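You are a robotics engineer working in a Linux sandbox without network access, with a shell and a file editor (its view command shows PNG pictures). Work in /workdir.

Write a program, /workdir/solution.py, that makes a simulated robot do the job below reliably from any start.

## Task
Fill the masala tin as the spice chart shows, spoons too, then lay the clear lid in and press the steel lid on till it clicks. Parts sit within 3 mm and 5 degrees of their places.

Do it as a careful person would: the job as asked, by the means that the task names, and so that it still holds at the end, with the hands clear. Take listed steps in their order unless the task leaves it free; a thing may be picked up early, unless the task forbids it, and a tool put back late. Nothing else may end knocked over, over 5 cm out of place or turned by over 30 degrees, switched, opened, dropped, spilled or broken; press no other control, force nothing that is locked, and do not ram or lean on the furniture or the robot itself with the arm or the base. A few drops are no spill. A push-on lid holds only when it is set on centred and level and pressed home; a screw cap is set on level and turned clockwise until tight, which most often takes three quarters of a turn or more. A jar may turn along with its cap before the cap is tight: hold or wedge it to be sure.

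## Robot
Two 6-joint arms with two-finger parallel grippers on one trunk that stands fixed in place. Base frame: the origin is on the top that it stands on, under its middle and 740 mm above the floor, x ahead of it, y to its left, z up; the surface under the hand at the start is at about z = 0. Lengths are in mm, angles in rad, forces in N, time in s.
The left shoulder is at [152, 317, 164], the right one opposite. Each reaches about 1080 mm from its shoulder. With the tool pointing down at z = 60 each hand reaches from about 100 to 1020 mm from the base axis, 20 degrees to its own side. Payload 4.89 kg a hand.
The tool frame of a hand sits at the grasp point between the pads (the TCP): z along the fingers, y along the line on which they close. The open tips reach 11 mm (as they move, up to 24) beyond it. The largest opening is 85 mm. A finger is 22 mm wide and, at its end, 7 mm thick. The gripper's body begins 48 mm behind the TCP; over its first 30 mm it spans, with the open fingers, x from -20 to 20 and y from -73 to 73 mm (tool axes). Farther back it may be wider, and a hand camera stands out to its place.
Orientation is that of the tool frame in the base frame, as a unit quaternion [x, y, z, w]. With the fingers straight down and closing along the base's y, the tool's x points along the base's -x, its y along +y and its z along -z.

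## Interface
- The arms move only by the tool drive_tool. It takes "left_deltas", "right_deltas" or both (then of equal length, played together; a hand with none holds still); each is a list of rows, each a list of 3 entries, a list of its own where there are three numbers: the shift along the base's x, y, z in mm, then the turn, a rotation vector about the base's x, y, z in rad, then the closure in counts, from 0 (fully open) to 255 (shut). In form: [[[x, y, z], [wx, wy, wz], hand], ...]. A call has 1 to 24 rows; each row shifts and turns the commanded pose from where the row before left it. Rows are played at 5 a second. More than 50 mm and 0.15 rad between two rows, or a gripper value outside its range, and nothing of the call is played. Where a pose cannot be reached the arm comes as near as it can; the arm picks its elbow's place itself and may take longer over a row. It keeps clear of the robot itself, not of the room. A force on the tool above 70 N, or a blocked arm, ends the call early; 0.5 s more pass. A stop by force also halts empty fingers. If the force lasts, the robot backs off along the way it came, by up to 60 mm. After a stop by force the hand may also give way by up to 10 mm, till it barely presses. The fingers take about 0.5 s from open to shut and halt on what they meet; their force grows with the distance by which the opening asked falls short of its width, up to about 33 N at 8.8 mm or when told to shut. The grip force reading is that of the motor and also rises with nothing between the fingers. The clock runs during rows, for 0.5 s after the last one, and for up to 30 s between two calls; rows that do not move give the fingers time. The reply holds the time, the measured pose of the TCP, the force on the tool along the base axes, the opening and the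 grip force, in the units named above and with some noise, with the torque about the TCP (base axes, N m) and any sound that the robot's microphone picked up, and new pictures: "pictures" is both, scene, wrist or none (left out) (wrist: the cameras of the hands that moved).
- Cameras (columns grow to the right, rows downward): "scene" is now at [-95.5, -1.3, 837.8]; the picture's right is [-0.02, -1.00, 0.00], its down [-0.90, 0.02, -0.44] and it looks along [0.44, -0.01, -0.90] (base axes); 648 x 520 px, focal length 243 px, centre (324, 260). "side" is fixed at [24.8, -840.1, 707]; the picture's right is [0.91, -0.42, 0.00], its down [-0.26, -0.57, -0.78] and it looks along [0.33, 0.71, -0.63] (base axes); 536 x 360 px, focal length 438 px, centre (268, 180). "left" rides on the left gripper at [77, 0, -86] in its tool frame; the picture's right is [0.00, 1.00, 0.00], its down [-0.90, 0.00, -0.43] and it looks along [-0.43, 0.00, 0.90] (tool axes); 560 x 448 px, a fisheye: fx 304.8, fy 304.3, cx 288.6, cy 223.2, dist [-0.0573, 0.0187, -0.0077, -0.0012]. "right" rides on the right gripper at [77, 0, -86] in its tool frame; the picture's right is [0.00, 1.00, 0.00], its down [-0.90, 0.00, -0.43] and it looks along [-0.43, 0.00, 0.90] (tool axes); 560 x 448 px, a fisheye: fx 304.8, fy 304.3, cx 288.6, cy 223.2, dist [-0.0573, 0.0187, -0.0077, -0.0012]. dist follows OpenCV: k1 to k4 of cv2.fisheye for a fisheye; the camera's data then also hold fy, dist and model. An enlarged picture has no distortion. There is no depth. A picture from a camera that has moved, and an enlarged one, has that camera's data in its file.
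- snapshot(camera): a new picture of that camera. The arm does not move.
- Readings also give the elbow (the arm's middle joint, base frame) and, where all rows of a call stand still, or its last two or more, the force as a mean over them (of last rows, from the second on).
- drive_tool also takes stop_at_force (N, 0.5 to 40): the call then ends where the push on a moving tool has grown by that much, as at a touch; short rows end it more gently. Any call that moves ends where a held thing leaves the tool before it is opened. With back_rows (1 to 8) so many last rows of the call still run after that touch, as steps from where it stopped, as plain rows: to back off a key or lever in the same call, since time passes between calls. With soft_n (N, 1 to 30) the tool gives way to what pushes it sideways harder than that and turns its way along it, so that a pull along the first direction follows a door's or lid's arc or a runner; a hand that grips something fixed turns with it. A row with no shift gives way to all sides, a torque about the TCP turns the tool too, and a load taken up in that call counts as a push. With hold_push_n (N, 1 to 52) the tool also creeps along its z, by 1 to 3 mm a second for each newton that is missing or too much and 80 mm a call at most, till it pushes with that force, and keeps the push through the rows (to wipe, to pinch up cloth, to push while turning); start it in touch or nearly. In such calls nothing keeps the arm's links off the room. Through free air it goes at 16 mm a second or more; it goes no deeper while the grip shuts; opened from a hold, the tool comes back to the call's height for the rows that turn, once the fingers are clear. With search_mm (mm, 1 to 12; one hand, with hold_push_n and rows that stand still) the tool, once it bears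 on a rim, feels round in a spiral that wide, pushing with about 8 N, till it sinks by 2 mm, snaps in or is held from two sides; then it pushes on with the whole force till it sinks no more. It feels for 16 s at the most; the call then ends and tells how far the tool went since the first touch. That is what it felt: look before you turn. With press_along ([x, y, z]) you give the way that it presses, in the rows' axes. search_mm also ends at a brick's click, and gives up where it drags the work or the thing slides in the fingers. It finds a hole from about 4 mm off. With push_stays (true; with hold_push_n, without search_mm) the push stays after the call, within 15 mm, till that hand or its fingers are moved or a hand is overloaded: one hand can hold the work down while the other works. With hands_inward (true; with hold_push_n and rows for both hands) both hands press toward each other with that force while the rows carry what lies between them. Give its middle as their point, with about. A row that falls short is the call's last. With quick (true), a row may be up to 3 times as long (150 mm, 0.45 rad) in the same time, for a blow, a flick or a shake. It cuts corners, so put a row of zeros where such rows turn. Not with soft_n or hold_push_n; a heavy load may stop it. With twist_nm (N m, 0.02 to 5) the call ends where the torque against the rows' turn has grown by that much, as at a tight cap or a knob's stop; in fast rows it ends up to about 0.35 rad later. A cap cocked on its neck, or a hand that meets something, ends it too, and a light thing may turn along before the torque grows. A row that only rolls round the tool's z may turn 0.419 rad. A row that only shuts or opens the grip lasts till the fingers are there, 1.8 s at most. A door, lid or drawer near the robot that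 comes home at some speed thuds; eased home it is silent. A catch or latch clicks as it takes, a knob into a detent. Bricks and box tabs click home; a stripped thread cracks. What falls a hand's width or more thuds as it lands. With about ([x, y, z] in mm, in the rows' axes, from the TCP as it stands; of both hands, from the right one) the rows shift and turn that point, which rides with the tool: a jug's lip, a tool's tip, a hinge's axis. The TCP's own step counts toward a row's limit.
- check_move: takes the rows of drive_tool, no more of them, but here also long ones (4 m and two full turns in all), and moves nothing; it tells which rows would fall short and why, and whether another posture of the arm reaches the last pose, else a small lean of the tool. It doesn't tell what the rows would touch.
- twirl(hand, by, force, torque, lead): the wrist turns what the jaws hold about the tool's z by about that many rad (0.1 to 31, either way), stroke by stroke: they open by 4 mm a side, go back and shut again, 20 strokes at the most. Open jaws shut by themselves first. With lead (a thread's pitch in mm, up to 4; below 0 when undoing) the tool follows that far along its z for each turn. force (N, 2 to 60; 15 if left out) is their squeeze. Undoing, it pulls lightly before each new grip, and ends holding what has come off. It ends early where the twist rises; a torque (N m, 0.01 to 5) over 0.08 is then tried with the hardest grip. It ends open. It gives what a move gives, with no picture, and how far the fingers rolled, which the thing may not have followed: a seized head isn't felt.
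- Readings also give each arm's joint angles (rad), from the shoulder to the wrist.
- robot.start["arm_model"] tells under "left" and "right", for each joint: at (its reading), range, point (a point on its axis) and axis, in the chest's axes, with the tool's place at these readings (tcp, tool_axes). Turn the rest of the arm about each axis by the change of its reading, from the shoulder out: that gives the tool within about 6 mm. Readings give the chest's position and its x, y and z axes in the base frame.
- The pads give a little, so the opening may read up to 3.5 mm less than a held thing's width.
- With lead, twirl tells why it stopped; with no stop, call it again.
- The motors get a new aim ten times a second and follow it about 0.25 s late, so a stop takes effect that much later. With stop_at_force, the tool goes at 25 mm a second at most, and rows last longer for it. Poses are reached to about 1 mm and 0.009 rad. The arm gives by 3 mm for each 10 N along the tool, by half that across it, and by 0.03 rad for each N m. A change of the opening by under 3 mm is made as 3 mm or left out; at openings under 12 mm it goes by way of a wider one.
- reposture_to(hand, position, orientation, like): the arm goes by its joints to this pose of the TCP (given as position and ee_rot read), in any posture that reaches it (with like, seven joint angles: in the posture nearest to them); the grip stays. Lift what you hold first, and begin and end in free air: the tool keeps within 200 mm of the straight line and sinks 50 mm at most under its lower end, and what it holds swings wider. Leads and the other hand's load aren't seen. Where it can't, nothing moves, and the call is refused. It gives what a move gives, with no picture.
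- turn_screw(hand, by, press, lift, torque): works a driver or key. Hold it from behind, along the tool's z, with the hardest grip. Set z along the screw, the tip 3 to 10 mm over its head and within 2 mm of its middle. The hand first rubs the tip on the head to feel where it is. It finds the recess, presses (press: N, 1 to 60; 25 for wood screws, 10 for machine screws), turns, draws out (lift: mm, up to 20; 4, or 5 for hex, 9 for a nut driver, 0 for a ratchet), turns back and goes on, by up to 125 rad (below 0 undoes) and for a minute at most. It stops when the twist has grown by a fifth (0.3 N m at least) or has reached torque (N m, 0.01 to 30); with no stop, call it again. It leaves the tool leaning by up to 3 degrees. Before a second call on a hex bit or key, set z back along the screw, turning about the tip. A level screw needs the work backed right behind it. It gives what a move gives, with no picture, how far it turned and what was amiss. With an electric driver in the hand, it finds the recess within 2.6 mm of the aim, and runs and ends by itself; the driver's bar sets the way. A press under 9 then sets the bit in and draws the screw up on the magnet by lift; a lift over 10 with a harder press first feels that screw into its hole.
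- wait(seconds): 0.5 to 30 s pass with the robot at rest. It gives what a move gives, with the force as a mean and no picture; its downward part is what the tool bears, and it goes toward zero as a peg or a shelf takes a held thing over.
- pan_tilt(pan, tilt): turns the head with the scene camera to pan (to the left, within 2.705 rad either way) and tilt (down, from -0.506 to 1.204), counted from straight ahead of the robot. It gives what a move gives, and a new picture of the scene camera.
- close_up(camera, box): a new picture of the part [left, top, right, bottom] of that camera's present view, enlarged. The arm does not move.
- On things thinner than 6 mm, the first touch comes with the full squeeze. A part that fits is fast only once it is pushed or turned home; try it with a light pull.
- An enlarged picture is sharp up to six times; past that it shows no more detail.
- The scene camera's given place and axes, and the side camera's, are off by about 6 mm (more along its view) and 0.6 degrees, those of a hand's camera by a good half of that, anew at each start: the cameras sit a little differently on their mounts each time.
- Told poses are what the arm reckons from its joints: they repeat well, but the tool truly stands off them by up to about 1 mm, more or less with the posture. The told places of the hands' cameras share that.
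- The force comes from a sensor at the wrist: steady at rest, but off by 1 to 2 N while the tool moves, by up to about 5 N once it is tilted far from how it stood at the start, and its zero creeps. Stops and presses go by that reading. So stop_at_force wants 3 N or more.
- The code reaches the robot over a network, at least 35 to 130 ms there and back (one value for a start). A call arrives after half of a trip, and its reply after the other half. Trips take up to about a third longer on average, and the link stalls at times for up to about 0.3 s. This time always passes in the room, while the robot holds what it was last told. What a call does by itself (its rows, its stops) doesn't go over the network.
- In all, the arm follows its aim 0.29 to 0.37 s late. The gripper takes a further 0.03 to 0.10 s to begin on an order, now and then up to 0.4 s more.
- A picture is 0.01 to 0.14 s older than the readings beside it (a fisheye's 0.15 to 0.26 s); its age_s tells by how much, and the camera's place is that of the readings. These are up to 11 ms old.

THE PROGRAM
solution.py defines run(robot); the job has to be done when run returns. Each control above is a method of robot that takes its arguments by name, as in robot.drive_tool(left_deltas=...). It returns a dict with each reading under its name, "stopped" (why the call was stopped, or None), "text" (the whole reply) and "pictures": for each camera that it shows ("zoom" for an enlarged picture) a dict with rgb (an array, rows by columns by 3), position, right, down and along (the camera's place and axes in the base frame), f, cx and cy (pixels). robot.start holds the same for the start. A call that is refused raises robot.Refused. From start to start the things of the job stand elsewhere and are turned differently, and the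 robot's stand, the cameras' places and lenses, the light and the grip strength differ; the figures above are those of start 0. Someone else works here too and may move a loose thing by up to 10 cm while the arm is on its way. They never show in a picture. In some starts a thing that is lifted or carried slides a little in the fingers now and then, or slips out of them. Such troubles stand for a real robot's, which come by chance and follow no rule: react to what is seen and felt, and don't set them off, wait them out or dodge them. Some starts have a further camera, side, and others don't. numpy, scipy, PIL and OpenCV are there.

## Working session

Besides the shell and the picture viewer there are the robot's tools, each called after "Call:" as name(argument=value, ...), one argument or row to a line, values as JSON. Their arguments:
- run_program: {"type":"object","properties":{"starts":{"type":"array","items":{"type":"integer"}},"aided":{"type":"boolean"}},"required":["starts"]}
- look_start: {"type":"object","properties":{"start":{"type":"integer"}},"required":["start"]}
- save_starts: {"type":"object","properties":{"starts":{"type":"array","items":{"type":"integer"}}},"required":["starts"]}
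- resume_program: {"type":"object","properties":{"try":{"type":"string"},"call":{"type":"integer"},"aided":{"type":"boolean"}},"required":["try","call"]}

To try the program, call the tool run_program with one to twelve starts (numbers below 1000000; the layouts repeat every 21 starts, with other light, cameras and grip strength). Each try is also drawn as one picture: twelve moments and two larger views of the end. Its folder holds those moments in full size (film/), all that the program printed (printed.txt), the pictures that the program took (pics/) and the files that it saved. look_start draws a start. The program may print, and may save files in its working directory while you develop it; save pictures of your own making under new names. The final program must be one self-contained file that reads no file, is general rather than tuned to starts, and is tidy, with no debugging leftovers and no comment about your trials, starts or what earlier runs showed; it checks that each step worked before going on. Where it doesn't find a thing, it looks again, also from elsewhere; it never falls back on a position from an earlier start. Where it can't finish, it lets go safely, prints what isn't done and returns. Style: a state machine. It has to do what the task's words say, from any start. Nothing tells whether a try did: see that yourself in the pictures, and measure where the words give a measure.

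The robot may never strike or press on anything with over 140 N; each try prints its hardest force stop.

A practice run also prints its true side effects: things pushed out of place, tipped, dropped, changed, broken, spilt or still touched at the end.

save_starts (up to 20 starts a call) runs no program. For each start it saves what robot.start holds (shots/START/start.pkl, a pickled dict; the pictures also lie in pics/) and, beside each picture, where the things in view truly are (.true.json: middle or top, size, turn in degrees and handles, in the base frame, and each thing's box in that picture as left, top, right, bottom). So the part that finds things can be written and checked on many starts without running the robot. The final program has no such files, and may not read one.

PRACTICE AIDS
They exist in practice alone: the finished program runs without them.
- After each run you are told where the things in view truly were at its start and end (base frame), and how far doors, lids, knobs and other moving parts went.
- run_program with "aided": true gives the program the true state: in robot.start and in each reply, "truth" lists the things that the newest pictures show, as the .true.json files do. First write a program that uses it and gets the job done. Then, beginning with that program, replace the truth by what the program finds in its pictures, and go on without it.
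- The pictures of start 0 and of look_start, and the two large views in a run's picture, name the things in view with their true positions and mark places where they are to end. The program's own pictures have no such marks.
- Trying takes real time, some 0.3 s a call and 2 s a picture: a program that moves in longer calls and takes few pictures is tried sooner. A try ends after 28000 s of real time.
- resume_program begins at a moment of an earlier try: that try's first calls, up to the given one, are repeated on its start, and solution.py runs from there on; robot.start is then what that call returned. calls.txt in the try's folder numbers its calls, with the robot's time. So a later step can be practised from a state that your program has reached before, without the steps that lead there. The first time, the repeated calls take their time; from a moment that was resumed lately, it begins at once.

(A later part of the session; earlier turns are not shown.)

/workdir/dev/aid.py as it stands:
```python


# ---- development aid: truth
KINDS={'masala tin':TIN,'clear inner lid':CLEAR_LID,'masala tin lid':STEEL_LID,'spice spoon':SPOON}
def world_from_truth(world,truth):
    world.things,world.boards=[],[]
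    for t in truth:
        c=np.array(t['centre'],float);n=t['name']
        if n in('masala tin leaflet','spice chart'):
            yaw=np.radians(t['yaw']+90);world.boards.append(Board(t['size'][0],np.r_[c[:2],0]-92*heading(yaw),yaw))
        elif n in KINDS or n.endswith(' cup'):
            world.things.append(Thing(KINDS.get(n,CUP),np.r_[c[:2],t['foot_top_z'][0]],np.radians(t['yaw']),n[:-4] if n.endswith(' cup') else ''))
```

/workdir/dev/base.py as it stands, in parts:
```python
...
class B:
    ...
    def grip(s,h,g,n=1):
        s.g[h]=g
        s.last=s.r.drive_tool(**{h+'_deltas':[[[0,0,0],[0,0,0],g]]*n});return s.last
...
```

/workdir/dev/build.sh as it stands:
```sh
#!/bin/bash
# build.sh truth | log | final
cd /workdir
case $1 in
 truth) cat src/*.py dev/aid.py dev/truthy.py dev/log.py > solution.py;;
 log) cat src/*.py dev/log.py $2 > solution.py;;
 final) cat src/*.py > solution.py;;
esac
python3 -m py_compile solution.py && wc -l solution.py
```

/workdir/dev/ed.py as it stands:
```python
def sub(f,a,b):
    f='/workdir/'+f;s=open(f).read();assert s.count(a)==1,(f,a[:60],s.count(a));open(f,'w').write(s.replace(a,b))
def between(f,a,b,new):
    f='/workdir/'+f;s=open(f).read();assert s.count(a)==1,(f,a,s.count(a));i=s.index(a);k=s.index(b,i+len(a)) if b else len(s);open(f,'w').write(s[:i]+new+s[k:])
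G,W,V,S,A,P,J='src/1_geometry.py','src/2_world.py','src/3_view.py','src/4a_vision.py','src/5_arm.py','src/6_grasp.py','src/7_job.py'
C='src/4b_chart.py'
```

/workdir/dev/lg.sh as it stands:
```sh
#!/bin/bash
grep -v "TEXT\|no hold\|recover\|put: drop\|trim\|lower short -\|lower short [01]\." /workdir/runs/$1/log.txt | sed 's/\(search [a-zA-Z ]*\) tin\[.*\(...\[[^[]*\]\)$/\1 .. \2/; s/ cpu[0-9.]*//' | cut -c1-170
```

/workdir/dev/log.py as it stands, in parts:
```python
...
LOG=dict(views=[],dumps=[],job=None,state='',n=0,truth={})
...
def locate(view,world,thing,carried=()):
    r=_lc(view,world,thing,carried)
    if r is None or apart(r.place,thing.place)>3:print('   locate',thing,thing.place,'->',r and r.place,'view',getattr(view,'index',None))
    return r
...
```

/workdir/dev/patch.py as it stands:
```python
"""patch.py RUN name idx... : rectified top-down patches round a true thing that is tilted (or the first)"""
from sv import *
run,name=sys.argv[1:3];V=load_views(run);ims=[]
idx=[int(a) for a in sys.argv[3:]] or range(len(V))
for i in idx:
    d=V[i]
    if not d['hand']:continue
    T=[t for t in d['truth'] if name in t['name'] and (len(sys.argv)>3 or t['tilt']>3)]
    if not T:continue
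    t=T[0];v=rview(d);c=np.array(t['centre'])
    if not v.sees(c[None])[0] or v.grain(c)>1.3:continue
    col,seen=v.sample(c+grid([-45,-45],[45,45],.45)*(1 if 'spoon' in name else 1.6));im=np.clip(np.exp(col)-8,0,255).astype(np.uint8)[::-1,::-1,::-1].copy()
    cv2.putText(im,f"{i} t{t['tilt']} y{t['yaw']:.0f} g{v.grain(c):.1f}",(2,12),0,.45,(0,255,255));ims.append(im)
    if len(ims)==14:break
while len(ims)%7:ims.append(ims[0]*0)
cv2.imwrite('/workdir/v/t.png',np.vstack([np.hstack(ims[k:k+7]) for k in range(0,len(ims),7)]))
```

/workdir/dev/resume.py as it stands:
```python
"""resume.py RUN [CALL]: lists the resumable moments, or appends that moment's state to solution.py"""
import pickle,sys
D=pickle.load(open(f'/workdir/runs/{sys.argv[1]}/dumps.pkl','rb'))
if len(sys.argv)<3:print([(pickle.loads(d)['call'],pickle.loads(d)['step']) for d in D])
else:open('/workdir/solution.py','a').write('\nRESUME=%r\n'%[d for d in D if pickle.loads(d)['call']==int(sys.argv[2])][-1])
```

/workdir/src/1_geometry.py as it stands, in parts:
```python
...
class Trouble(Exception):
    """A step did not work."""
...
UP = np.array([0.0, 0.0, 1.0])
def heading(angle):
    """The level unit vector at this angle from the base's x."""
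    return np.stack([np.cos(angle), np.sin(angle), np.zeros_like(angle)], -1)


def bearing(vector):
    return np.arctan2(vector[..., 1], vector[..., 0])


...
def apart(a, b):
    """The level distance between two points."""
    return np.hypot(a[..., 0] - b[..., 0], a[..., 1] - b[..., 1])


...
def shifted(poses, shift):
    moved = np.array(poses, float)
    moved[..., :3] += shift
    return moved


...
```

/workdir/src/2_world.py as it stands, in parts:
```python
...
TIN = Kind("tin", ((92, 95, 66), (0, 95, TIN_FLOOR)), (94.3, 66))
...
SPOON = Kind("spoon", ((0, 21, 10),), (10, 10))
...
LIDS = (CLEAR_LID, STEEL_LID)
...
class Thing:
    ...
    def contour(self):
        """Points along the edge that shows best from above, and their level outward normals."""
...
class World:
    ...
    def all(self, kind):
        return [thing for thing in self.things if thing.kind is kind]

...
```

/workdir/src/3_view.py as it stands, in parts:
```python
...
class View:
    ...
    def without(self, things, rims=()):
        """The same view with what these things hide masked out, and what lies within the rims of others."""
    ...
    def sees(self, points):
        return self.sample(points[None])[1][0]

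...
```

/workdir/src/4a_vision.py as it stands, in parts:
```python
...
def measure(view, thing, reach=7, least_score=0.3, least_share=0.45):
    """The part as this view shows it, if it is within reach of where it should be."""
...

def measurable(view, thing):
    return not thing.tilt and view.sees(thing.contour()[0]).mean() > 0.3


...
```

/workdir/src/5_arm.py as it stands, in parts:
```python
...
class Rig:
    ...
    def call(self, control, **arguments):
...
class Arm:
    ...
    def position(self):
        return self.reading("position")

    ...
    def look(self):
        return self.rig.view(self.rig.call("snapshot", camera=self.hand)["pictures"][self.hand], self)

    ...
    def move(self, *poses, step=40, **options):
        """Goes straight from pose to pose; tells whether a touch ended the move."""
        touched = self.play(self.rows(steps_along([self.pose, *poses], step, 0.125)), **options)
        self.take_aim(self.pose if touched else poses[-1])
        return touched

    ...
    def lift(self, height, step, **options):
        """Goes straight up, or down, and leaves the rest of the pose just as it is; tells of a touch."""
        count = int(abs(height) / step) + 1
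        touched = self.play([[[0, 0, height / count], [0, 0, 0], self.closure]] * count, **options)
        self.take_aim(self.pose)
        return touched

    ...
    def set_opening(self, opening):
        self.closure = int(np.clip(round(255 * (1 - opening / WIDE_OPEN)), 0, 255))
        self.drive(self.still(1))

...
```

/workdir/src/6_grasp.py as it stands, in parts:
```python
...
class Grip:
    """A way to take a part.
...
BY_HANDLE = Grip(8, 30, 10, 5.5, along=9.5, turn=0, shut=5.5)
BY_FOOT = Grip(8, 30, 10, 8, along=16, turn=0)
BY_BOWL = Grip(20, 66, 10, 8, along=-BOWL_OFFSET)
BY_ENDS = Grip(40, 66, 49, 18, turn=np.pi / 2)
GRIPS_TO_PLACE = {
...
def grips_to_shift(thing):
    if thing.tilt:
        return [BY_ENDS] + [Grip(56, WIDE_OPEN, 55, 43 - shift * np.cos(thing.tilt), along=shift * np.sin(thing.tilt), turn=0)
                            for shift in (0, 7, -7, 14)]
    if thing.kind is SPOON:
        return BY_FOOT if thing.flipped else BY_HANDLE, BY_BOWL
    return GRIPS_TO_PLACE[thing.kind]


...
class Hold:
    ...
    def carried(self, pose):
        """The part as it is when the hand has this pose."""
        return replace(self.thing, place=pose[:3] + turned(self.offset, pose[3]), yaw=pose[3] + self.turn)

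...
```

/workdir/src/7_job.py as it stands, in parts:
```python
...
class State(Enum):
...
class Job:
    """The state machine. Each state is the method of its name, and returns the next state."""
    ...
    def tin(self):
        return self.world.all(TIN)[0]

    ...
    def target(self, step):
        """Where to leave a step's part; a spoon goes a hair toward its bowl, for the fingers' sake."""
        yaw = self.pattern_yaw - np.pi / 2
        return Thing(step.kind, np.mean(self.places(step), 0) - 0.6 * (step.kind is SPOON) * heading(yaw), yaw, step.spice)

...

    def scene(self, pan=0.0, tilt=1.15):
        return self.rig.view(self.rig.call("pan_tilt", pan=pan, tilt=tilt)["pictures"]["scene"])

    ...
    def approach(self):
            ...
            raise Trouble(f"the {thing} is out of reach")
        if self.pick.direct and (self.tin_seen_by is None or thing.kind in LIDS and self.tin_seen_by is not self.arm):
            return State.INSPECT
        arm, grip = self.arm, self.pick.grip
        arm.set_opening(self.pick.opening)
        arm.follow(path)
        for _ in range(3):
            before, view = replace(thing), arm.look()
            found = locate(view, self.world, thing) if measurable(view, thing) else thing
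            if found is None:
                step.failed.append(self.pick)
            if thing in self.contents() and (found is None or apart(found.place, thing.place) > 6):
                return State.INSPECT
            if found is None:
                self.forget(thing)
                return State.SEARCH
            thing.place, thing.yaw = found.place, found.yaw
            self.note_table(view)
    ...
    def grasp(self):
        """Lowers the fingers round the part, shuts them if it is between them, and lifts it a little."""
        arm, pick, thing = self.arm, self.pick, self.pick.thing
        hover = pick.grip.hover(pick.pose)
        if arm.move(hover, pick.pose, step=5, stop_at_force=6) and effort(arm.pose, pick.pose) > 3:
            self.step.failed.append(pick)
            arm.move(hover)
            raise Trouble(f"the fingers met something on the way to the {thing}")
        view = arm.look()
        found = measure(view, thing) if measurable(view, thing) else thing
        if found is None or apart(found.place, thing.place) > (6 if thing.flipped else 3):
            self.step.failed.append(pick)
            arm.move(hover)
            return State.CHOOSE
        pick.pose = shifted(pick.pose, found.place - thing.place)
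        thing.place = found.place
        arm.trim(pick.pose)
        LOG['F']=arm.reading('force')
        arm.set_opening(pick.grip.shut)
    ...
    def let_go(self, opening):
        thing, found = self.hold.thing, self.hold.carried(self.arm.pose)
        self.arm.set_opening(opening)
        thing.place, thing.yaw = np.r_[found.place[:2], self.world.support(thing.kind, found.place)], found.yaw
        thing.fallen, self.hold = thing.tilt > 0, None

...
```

View /workdir/v/show.png

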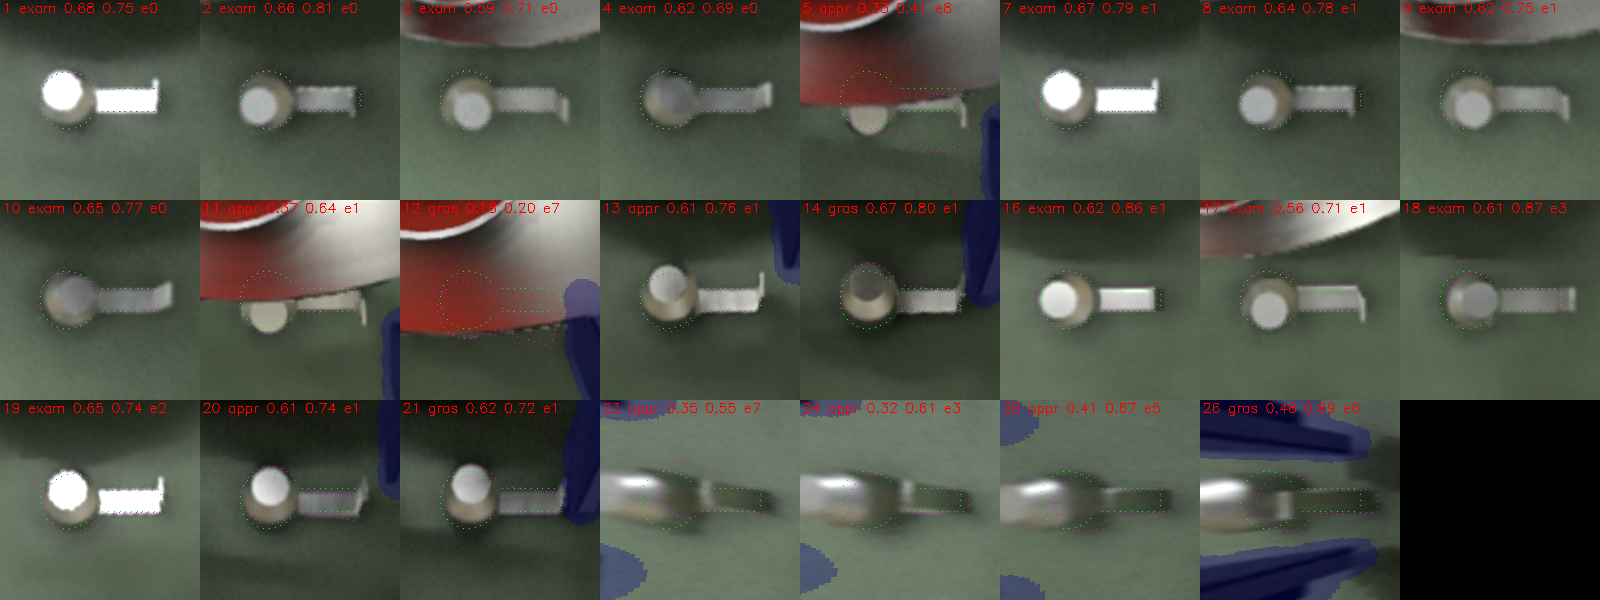

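```bash
cd /workdir/dev && python3 - <<'E'
from ed import *
sub(S,'''    return not thing.tilt and view.sees(thing.contour()[0]).mean() > 0.3
''','''    grazing = thing.flipped and view.position[2] < apart(view.position, thing.place)
    return not thing.tilt and not grazing and view.sees(thing.contour()[0]).mean() > 0.3
''')
sub(J,'''    def scene(self, pan=0.0''','''    def look_for(self, thing):
        """The hand's view, less what stands before a part on the table."""
        view, loose = self.arm.look(), self.world.loose()
        nearer = [other for other in loose if apart(other.place, view.position) < apart(thing.place, view.position)]
        return view, view.without(nearer if thing in loose else [])

    def scene(self, pan=0.0''')
sub(J,'''    def look_for(self, thing):
        """The hand's view, less what stands before a part on the table."""
        view, loose = self.arm.look(), self.world.loose()
        nearer = [other for other in loose if apart(other.place, view.position) < apart(thing.place, view.position)]
        return view, view.without(nearer if thing in loose else [])

''','')
sub(S,'''def measurable(view, thing):''','''def unblocked(view, world, thing):
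    """A view less the tin, where that stands before a part on the table."""
    return view.without(tin for tin in world.all(TIN) if thing.place[2] == 0
                        and apart(tin.place, view.position) < apart(thing.place, view.position) + 25
                        and apart(tin.place, thing.place) > TIN.radius)


def measurable(view, thing):''')
sub(J,'''            found = locate(view, self.world, thing) if measurable(view, thing) else thing
''','''            shown = unblocked(view, self.world, thing)
            found = locate(shown, self.world, thing) if measurable(shown, thing) else thing
''')
sub(J,'''        view = arm.look()
        found = measure(view, thing) if measurable(view, thing) else thing
''','''        view = unblocked(arm.look(), self.world, thing)
        found = measure(view, thing) if measurable(view, thing) else thing
''')
sub(J,'thing.fallen, self.hold = thing.tilt > 0, None','thing.fallen, self.hold = thing.upset, None')
sub(P,'''BY_ENDS = ''','''BY_TIPS = Grip(42, 58, 10, 8, turn=np.pi / 2)
BY_ENDS = ''')
sub(P,'return BY_FOOT if thing.flipped else BY_HANDLE, BY_BOWL','return BY_FOOT if thing.flipped else BY_HANDLE, BY_TIPS, BY_BOWL')
E
```

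```text
(no output)
```

```bash
cd /workdir/dev && cat > x_rims.py <<'E'

_set_in=Job.set_in
RNG=np.random.default_rng()
XN=[5]
def _trial(self,pose,above):
    arm,step=self.arm,self.step
    if step.kind is not SPOON or XN[0]==0:return _set_in(self,pose,above)
    XN[0]-=1;step.tries.clear();self.troubles.clear();step.failed.clear()
    r=RNG.uniform(62,112);out=heading(bearing(self.target(step).place-self.tin.place))
    try:arm.move(shifted(above,(r-60.5)*out+4*UP))
    except Trouble:pass
    at=self.hold.carried(arm.pose).place*[1,1,0]
    arm.set_opening(self.hold.grip.width+12);arm.lift(15,10);arm.set_opening(0)
    v=arm.look()
    t=sorted([t for t in self.rig.call('pan_tilt',pan=0,tilt=1.15)['truth']+v.truth if 'spoon' in t['name']],key=lambda t:apart(np.array(t['centre']),at))
    for f in (print,_print):
        f('DROP',LOG['n'],step,'r %.0f'%r,*(['->r %.0f'%apart(np.array(t[0]['centre']),self.tin.place),'moved %.0f'%apart(np.array(t[0]['centre']),at),t[0]['centre'][2],t[0]['tilt']] if t else []))
    raise Trouble('dropped')
Job.set_in=_trial
_ap=Job.approach
def _a(self):
    if self.step.kind in LIDS:_print('SPOONS DONE');return State.FINISH
    return _ap(self)
Job.approach=_a
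E
./build.sh log dev/x_rims.py; python3 resume.py 042_start43 320
```

```text
2275 solution.py
```

Call:
resume_program(
  try="042_start43",
  call=320,
  aided=true,
)

```text
start 43: the program ran to its end; ended at 928 s after 302 calls; force stops 0; side effects: none; picture: runs/048_start43/film.png
truly, at the start (base frame, mm): masala tin middle [276.0, 186.0, 33.0], turned -96.0 degrees; salt cup middle [292.0, -178.0, 20.0], turned 54.0 degrees; turmeric cup middle [109.0, 22.0, 20.0], turned -161.0 degrees; mustard cup middle [420.0, 549.0, 20.0], turned 149.0 degrees; coriander cup middle [445.0, 171.0, 20.0], turned 36.0 degrees; chilli cup middle [214.0, 345.0, 20.0], turned -109.0 degrees; cardamom cup middle [222.0, 0.0, 20.0], turned 123.0 degrees; cumin cup middle [362.0, -2.0, 20.0], turned 158.0 degrees; spice spoon middle [480.0, 447.0, 5.0], turned -5.0 degrees; spice spoon middle [382.0, 412.0, 5.0], turned 160.0 degrees; clear inner lid middle [246.0, 589.0, 9.0], turned 83.0 degrees; masala tin lid middle [90.0, -210.0, 18.0], turned 163.0 degrees; spice chart middle [583.0, -80.0, 133.0], turned -91.0 degrees; masala tin leaflet middle [653.0, 424.0, 133.0], turned -93.0 degrees
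truly, at the end (base frame, mm): masala tin middle [276.0, 186.0, 33.0], turned -96.0 degrees; salt cup middle [276.0, 186.0, 24.0], turned 140.0 degrees; turmeric cup middle [217.0, 191.0, 24.0], turned -167.0 degrees; mustard cup middle [241.0, 136.0, 24.0], turned 164.0 degrees; coriander cup middle [302.0, 131.0, 24.0], turned 1.0 degrees; chilli cup middle [337.0, 180.0, 24.0], turned -161.0 degrees; cardamom cup middle [312.0, 236.0, 24.0], turned 80.0 degrees; cumin cup middle [251.0, 241.0, 24.0], turned -55.0 degrees; spice spoon middle [217.0, 192.0, 33.0], turned -95.0 degrees; spice spoon middle [335.0, 181.0, 33.0], turned -97.0 degrees; clear inner lid middle [246.0, 589.0, 9.0], turned 83.0 degrees; masala tin lid middle [90.0, -210.0, 18.0], turned 163.0 degrees; masala tin leaflet middle [653.0, 424.0, 133.0], turned -93.0 degrees
DROP 375 chilli spoon r 70 ->r 62 moved 9 33.0 0
DROP 471 turmeric spoon r 107 ->r 151 moved 109 5.0 0
DROP 510 turmeric spoon r 78 ->r 66 moved 13 33.0 0
SPOONS DONE
JUDGE salt 0.0 ring [0.9 0.7 0.6 1.4 0.3 1.2] yaw -5.2 spoons [(1.3, 0, 33.0), (1.4, -2, 33.0)] lids [(404.1, 9.0), (437.5, 18.0)] tilts []
closed False troubles ['dropped'] tries salt cup:ap2pu1nu1 mustard cup:ap2pu2 chilli cup:ap2pu1nu1 cardamom cup:ap2pu2 chilli spoon:nu4 turmeric spoon:nu5
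```

Call:
resume_program(
  try="042_start43",
  call=320,
  aided=true,
)

```text
start 43: the program crashed; ended at 707 s after 174 calls; force stops 0; side effects: none; picture: runs/049_start43/film.png
truly, at the start (base frame, mm): masala tin middle [276.0, 186.0, 33.0], turned -96.0 degrees; salt cup middle [292.0, -178.0, 20.0], turned 54.0 degrees; turmeric cup middle [109.0, 22.0, 20.0], turned -161.0 degrees; mustard cup middle [420.0, 549.0, 20.0], turned 149.0 degrees; coriander cup middle [445.0, 171.0, 20.0], turned 36.0 degrees; chilli cup middle [214.0, 345.0, 20.0], turned -109.0 degrees; cardamom cup middle [222.0, 0.0, 20.0], turned 123.0 degrees; cumin cup middle [362.0, -2.0, 20.0], turned 158.0 degrees; spice spoon middle [480.0, 447.0, 5.0], turned -5.0 degrees; spice spoon middle [382.0, 412.0, 5.0], turned 160.0 degrees; clear inner lid middle [246.0, 589.0, 9.0], turned 83.0 degrees; masala tin lid middle [90.0, -210.0, 18.0], turned 163.0 degrees; spice chart middle [583.0, -80.0, 133.0], turned -91.0 degrees; masala tin leaflet middle [653.0, 424.0, 133.0], turned -93.0 degrees
truly, at the end (base frame, mm): masala tin middle [276.0, 186.0, 33.0], turned -96.0 degrees; salt cup middle [276.0, 186.0, 24.0], turned 140.0 degrees; turmeric cup middle [216.0, 192.0, 24.0], turned -164.0 degrees; mustard cup middle [241.0, 136.0, 24.0], turned 164.0 degrees; coriander cup middle [302.0, 131.0, 24.0], turned 1.0 degrees; chilli cup middle [337.0, 180.0, 24.0], turned -163.0 degrees; cardamom cup middle [311.0, 236.0, 24.0], turned 80.0 degrees; cumin cup middle [251.0, 241.0, 24.0], turned -55.0 degrees; spice spoon middle [480.0, 447.0, 5.0], turned -5.0 degrees; spice spoon middle [366.0, 177.0, 71.0], turned -96.0 degrees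; clear inner lid middle [246.0, 589.0, 9.0], turned 83.0 degrees; masala tin lid middle [90.0, -210.0, 18.0], turned 163.0 degrees; spice chart middle [583.0, -80.0, 133.0], turned -91.0 degrees; masala tin leaflet middle [653.0, 424.0, 133.0], turned -93.0 degrees
DROP 436 chilli spoon r 90 ->r 90 moved 1 71.0 0
closed False troubles ['dropped'] tries salt cup:ap2pu1nu1 mustard cup:ap2pu2 cardamom cup:ap2pu2
Traceback (most recent call last):
  File "solution.py", line 2248, in run
    job.run()
    ~~~~~~~^^
  File "solution.py", line 1555, in run
    state = getattr(self, state.name.lower())()
  File "solution.py", line 2194, in g
    if name=='examine':t=self.world.things[-1];x=f'{t} {t.place} yaw {np.degrees(t.yaw):.0f} tilt {np.degrees(t.tilt):.0f} {t.flipped} {DBG[-1][0] if t.kind is CUP else ""} mir {len(self.world.mirages)} true '+str([(o['centre'],o['tilt']) for o in LOG.get('now',[]) if apart(np.array(o['centre']),t.place)<25])
                                                                                                                                        ~~~~~~~^^^
IndexError: list index out of range
```

Call:
resume_program(
  try="042_start43",
  call=320,
  aided=true,
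)

```text
start 43: the program ran to its end; ended at 668 s after 157 calls; force stops 0; side effects: none; picture: runs/050_start43/film.png
truly, at the start (base frame, mm): masala tin middle [276.0, 186.0, 33.0], turned -96.0 degrees; salt cup middle [292.0, -178.0, 20.0], turned 54.0 degrees; turmeric cup middle [109.0, 22.0, 20.0], turned -161.0 degrees; mustard cup middle [420.0, 549.0, 20.0], turned 149.0 degrees; coriander cup middle [445.0, 171.0, 20.0], turned 36.0 degrees; chilli cup middle [214.0, 345.0, 20.0], turned -109.0 degrees; cardamom cup middle [222.0, 0.0, 20.0], turned 123.0 degrees; cumin cup middle [362.0, -2.0, 20.0], turned 158.0 degrees; spice spoon middle [480.0, 447.0, 5.0], turned -5.0 degrees; spice spoon middle [382.0, 412.0, 5.0], turned 160.0 degrees; clear inner lid middle [246.0, 589.0, 9.0], turned 83.0 degrees; masala tin lid middle [90.0, -210.0, 18.0], turned 163.0 degrees; spice chart middle [583.0, -80.0, 133.0], turned -91.0 degrees; masala tin leaflet middle [653.0, 424.0, 133.0], turned -93.0 degrees
truly, at the end (base frame, mm): masala tin middle [276.0, 186.0, 33.0], turned -96.0 degrees; salt cup middle [276.0, 186.0, 24.0], turned 140.0 degrees; turmeric cup middle [216.0, 192.0, 24.0], turned -164.0 degrees; mustard cup middle [241.0, 136.0, 24.0], turned 164.0 degrees; coriander cup middle [302.0, 131.0, 24.0], turned 1.0 degrees; chilli cup middle [337.0, 180.0, 24.0], turned -164.0 degrees; cardamom cup middle [311.0, 236.0, 24.0], turned 80.0 degrees; cumin cup middle [251.0, 241.0, 24.0], turned -55.0 degrees; spice spoon middle [480.0, 447.0, 5.0], turned -5.0 degrees; spice spoon middle [349.0, 199.0, 42.0], turned 60.0 degrees; clear inner lid middle [246.0, 589.0, 9.0], turned 83.0 degrees; masala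 tin lid middle [90.0, -210.0, 18.0], turned 163.0 degrees; masala tin leaflet middle [653.0, 424.0, 133.0], turned -93.0 degrees
DROP 343 chilli spoon r 85 ->r 74 moved 24 42.0 46
JUDGE salt 0.0 ring [0.9 0.7 0.6 0.5 0.3 0.6] yaw -5.3 spoons [(302.8, 90, 5.0), (22.5, 155, 42.0)] lids [(404.1, 9.0), (437.5, 18.0)] tilts [('spice spoon', 46)]
closed False troubles ['dropped'] tries salt cup:ap2pu1nu1 mustard cup:ap2pu2 cardamom cup:ap2pu2
```

```bash
cd /workdir/dev && ./lg.sh 048_start43 | sed 's/saltcu.*cardcu:[0-9.]*//' | cut -c1-150; echo; ./lg.sh 049_start43 | sed 's/saltcu.*cardcu:[0-9.]*//' | cut -c1-150
```

```text
[320] t461 approach chilli spoon left [374.  414.6  28.5 -18.4   0. ] w8 a10 o30 direct True s28
[321] t463 inspect chilli spoon 
[324] t469 approach chilli spoon left [373.4 414.8  28.5 -20.1   0. ] w8 a10 o30 direct True s28
[328] t474 grasp chilli spoon w 8.0 dF [ 0.4  0.2 -0.6]
[332] t480 put chilli spoon 
put: stopped in row 16 (left hand): the held thing left the tool; the commanded pose is now the measured one
   forget spoon [392.5 233.8  85.6]
[335] t485 inspect chilli spoon 
[340] t487 search chilli spoon .. spo[449. 202.]
   forget spoon [448.6 202.2   0. ]
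[343] t508 examine chilli spoon spoon [448.3 202.3   0. ] yaw 328 tilt 0 False  mir 0 true [([448.0, 202.0, 5.0], 0)]
[356] t515 approach chilli spoon left [456.2 197.   28.5 -31.7   0. ] w8 a10 o30 direct True s26
[360] t520 grasp chilli spoon w 8.0 dF [-0.6  0.  -1.3]
DROP 375 chilli spoon r 70 ->r 62 moved 9 33.0 0
[364] t535 put chilli spoon 
   forget spoon [346.6 179.7  97.8]
[375] t538 inspect chilli spoon 
[379] t541 search chilli spoon .. spo[339. 181.]
   forget spoon [338.5 180.7  28. ]
[382] t556 examine chilli spoon spoon [338.2 180.5  28. ] yaw 204 tilt 0 False  mir 0 true [([337.0, 180.0, 24.0], 0), ([338.0, 181.0, 33.0], 0)]
[394] t579 nudge_spoon chilli spoon 
[402] t589 inspect chilli spoon  chilsp:2.2/-35.8deg
[410] t607 nudge_spoon chilli spoon 
[417] t616 inspect chilli spoon  chilsp:0.4/-16.4deg
[425] t632 nudge_spoon chilli spoon 
[431] t641 inspect chilli spoon  chilsp:0.5/-11.6deg
[439] t656 nudge_spoon chilli spoon 
[445] t660 inspect chilli spoon  chilsp:0.7/-2.3deg
[450] t666 approach turmeric spoon left [490.5 446.6  28.5  -5.5   0. ] w8 a10 o30 direct True s26
[454] t671 grasp turmeric spoon w 8.0 dF [ 0.   0.2 -0.1]
DROP 471 turmeric spoon r 107 ->r 151 moved 109 5.0 0
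[458] t696 put turmeric spoon 
   forget spoon [169.2 197.6  96.9]
[471] t699 inspect turmeric spoon  chilsp:0.8/-2.5deg
[475] t701 search turmeric spoon .. spo[160.  89.]
   forget spoon [159.8  88.7   0. ]
[478] t719 examine turmeric spoon spoon [159.9  88.8   0. ] yaw 246 tilt 0 False  mir 0 true [([160.0, 89.0, 5.0], 0)]
[490] t729 approach turmeric spoon left [ 156.    80.4   28.5 -114.8    0. ] w8 a10 o30 direct True s27
[495] t734 grasp turmeric spoon w 8.0 dF [-0.4 -0.2  0.2]
DROP 510 turmeric spoon r 78 ->r 66 moved 13 33.0 0
[499] t747 put turmeric spoon 
   forget spoon [198.5 195.4  97. ]
[510] t750 inspect turmeric spoon  chilsp:0.7/-2.3deg
[514] t752 search turmeric spoon .. spo[212. 197.]
   forget spoon [212.  197.2  28. ]
[517] t768 examine turmeric spoon spoon [211.5 198.1  28. ] yaw 35 tilt 0 False  mir 0 true [([216.0, 192.0, 24.0], 0), ([211.0, 198.0, 33.0], 0)]
[529] t792 nudge_spoon turmeric spoon 
[537] t801 inspect turmeric spoon  chilsp:0.7/-2.4deg turmsp:3.0/53.6deg
[545] t817 nudge_spoon turmeric spoon 
[551] t827 inspect turmeric spoon  chilsp:0.7/-2.6deg turmsp:1.3/23.0deg
[559] t843 nudge_cup chilli cup 
[568] t859 inspect chilli cup  chilsp:1.3/-2.4deg turmsp:1.3/23.0deg
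[580] t871 nudge_spoon turmeric spoon 
[586] t880 inspect turmeric spoon  chilsp:1.4/-2.5deg turmsp:1.2/17.3deg
[594] t895 nudge_spoon turmeric spoon 
[600] t904 inspect turmeric spoon  chilsp:1.3/-2.5deg turmsp:1.2/4.8deg
[608] t918 nudge_spoon turmeric spoon 
[614] t922 inspect turmeric spoon  chilsp:1.4/-2.4deg turmsp:0.4/0.7deg
Not done: place the clear lid, place the steel lid, press the steel lid on
[619] t927 finish clear lid 

[320] t461 approach chilli spoon left [374.  414.6  28.5 -18.4   0. ] w8 a10 o30 direct True s28
[321] t463 inspect chilli spoon 
[324] t468 approach chilli spoon left [373.4 414.7  28.5 -20.1   0. ] w8 a10 o30 direct True s28
[328] t474 grasp chilli spoon w 8.0 dF [-0.1  0.  -0.4]
[332] t480 put chilli spoon 
put: stopped in row 16 (left hand): the held thing left the tool; the commanded pose is now the measured one
   forget spoon [389.5 233.1  85.4]
[335] t484 inspect chilli spoon 
[340] t487 search chilli spoon .. spo[465. 303.]
   forget spoon [464.9 302.8   0. ]
[343] t507 examine chilli spoon spoon [463.9 302.1   0. ] yaw 61 tilt 0 True  mir 0 true [([464.0, 303.0, 5.0], 180)]
[356] t521 approach chilli spoon right [473.5 318.2  26.   58.3   0. ] w8 a16 o30 direct False s27
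[362] t527 grasp chilli spoon w 8.0 dF [-0.8 -0.4 -0.9]
[367] t535 set_aside chilli spoon 
   forget spoon [459.9 150.2   0. ]
[372] t553 examine chilli spoon spoon [458.7 147.7   0. ] yaw 62 tilt 0 True  mir 0 true [([459.0, 148.0, 5.0], 180)]
[385] t568 approach chilli spoon left [ 474.5  173.7   27.7 -120.4  -38. ] w8 a16 o30 direct True s42
[394] t572 grasp chilli spoon w 8.0 dF [ 0.6 -0.2  0.5]
   forget spoon [418.4  72.6   0. ]
[397] t581 turn_over chilli spoon 
[400] t586 search chilli spoon .. spo[433.  97.]
   forget spoon [432.9  96.9   0. ]
[404] t601 examine chilli spoon spoon [432.7  97.2   0. ] yaw 254 tilt 0 False  mir 0 true [([432.0, 97.0, 5.0], 0)]
[416] t611 approach chilli spoon left [ 429.6   88.1   28.5 -106.5    0. ] w8 a10 o30 direct True s25
[421] t616 grasp chilli spoon w 8.0 dF [-0.4 -0.3 -1.5]
DROP 436 chilli spoon r 90 ->r 90 moved 1 71.0 0
[425] t630 put chilli spoon 
   forget spoon [366.3 177.   97.6]
[436] t633 inspect chilli spoon 
[440] t691 search chilli spoon .. spo[397. 189.]
   forget spoon [397.1 188.5   0. ]
```

```bash
cd /workdir/dev && sed -i 's/{DBG\[-1\]\[0\] if t.kind is CUP else ""}/{str(DBG[-1][:1])[12:17]}/' log.py && python3 patch.py 050_start43 spoon && ./lg.sh 050_start43 | sed 's/saltcu.*cardcu:[0-9.]*//' | cut -c1-150
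```

```text
[320] t461 approach chilli spoon left [374.  414.6  28.5 -18.4   0. ] w8 a10 o30 direct True s28
[321] t463 inspect chilli spoon 
[324] t468 approach chilli spoon left [373.6 415.   28.5 -20.    0. ] w8 a10 o30 direct True s28
[328] t474 grasp chilli spoon w 8.0 dF [-0.6  0.2  0. ]
DROP 343 chilli spoon r 85 ->r 74 moved 24 42.0 46
[332] t489 put chilli spoon 
   forget spoon [361.2 177.3  97.3]
[343] t492 inspect chilli spoon 
Not found: spoon
[347] t663 search chilli spoon .. cup[312. 236.]
Not done: the tin is not filled and closed.
[474] t667 finish chilli spoon 
```

View /workdir/v/t.png

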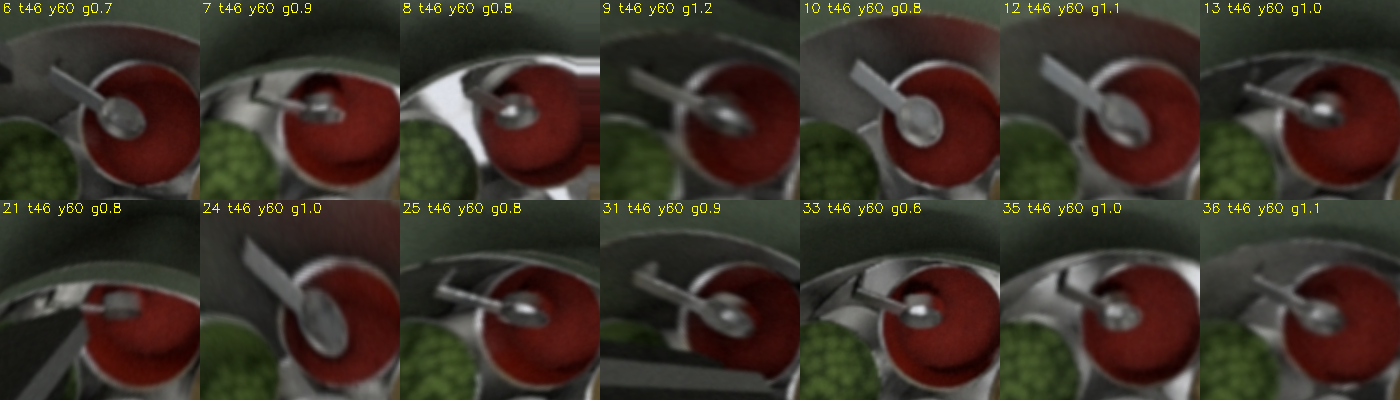

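```bash
cd /workdir/dev && ./build.sh log; ls ../runs/045_start34; df -h /workdir | tail -1
```

```text
2251 solution.py
calls.txt
dumps.pkl
film
film.png
log.txt
pics
printed.txt
solution.py
views.pkl
views_01.pkl
/dev/vda        252G  8.3G   73G  11% /
```

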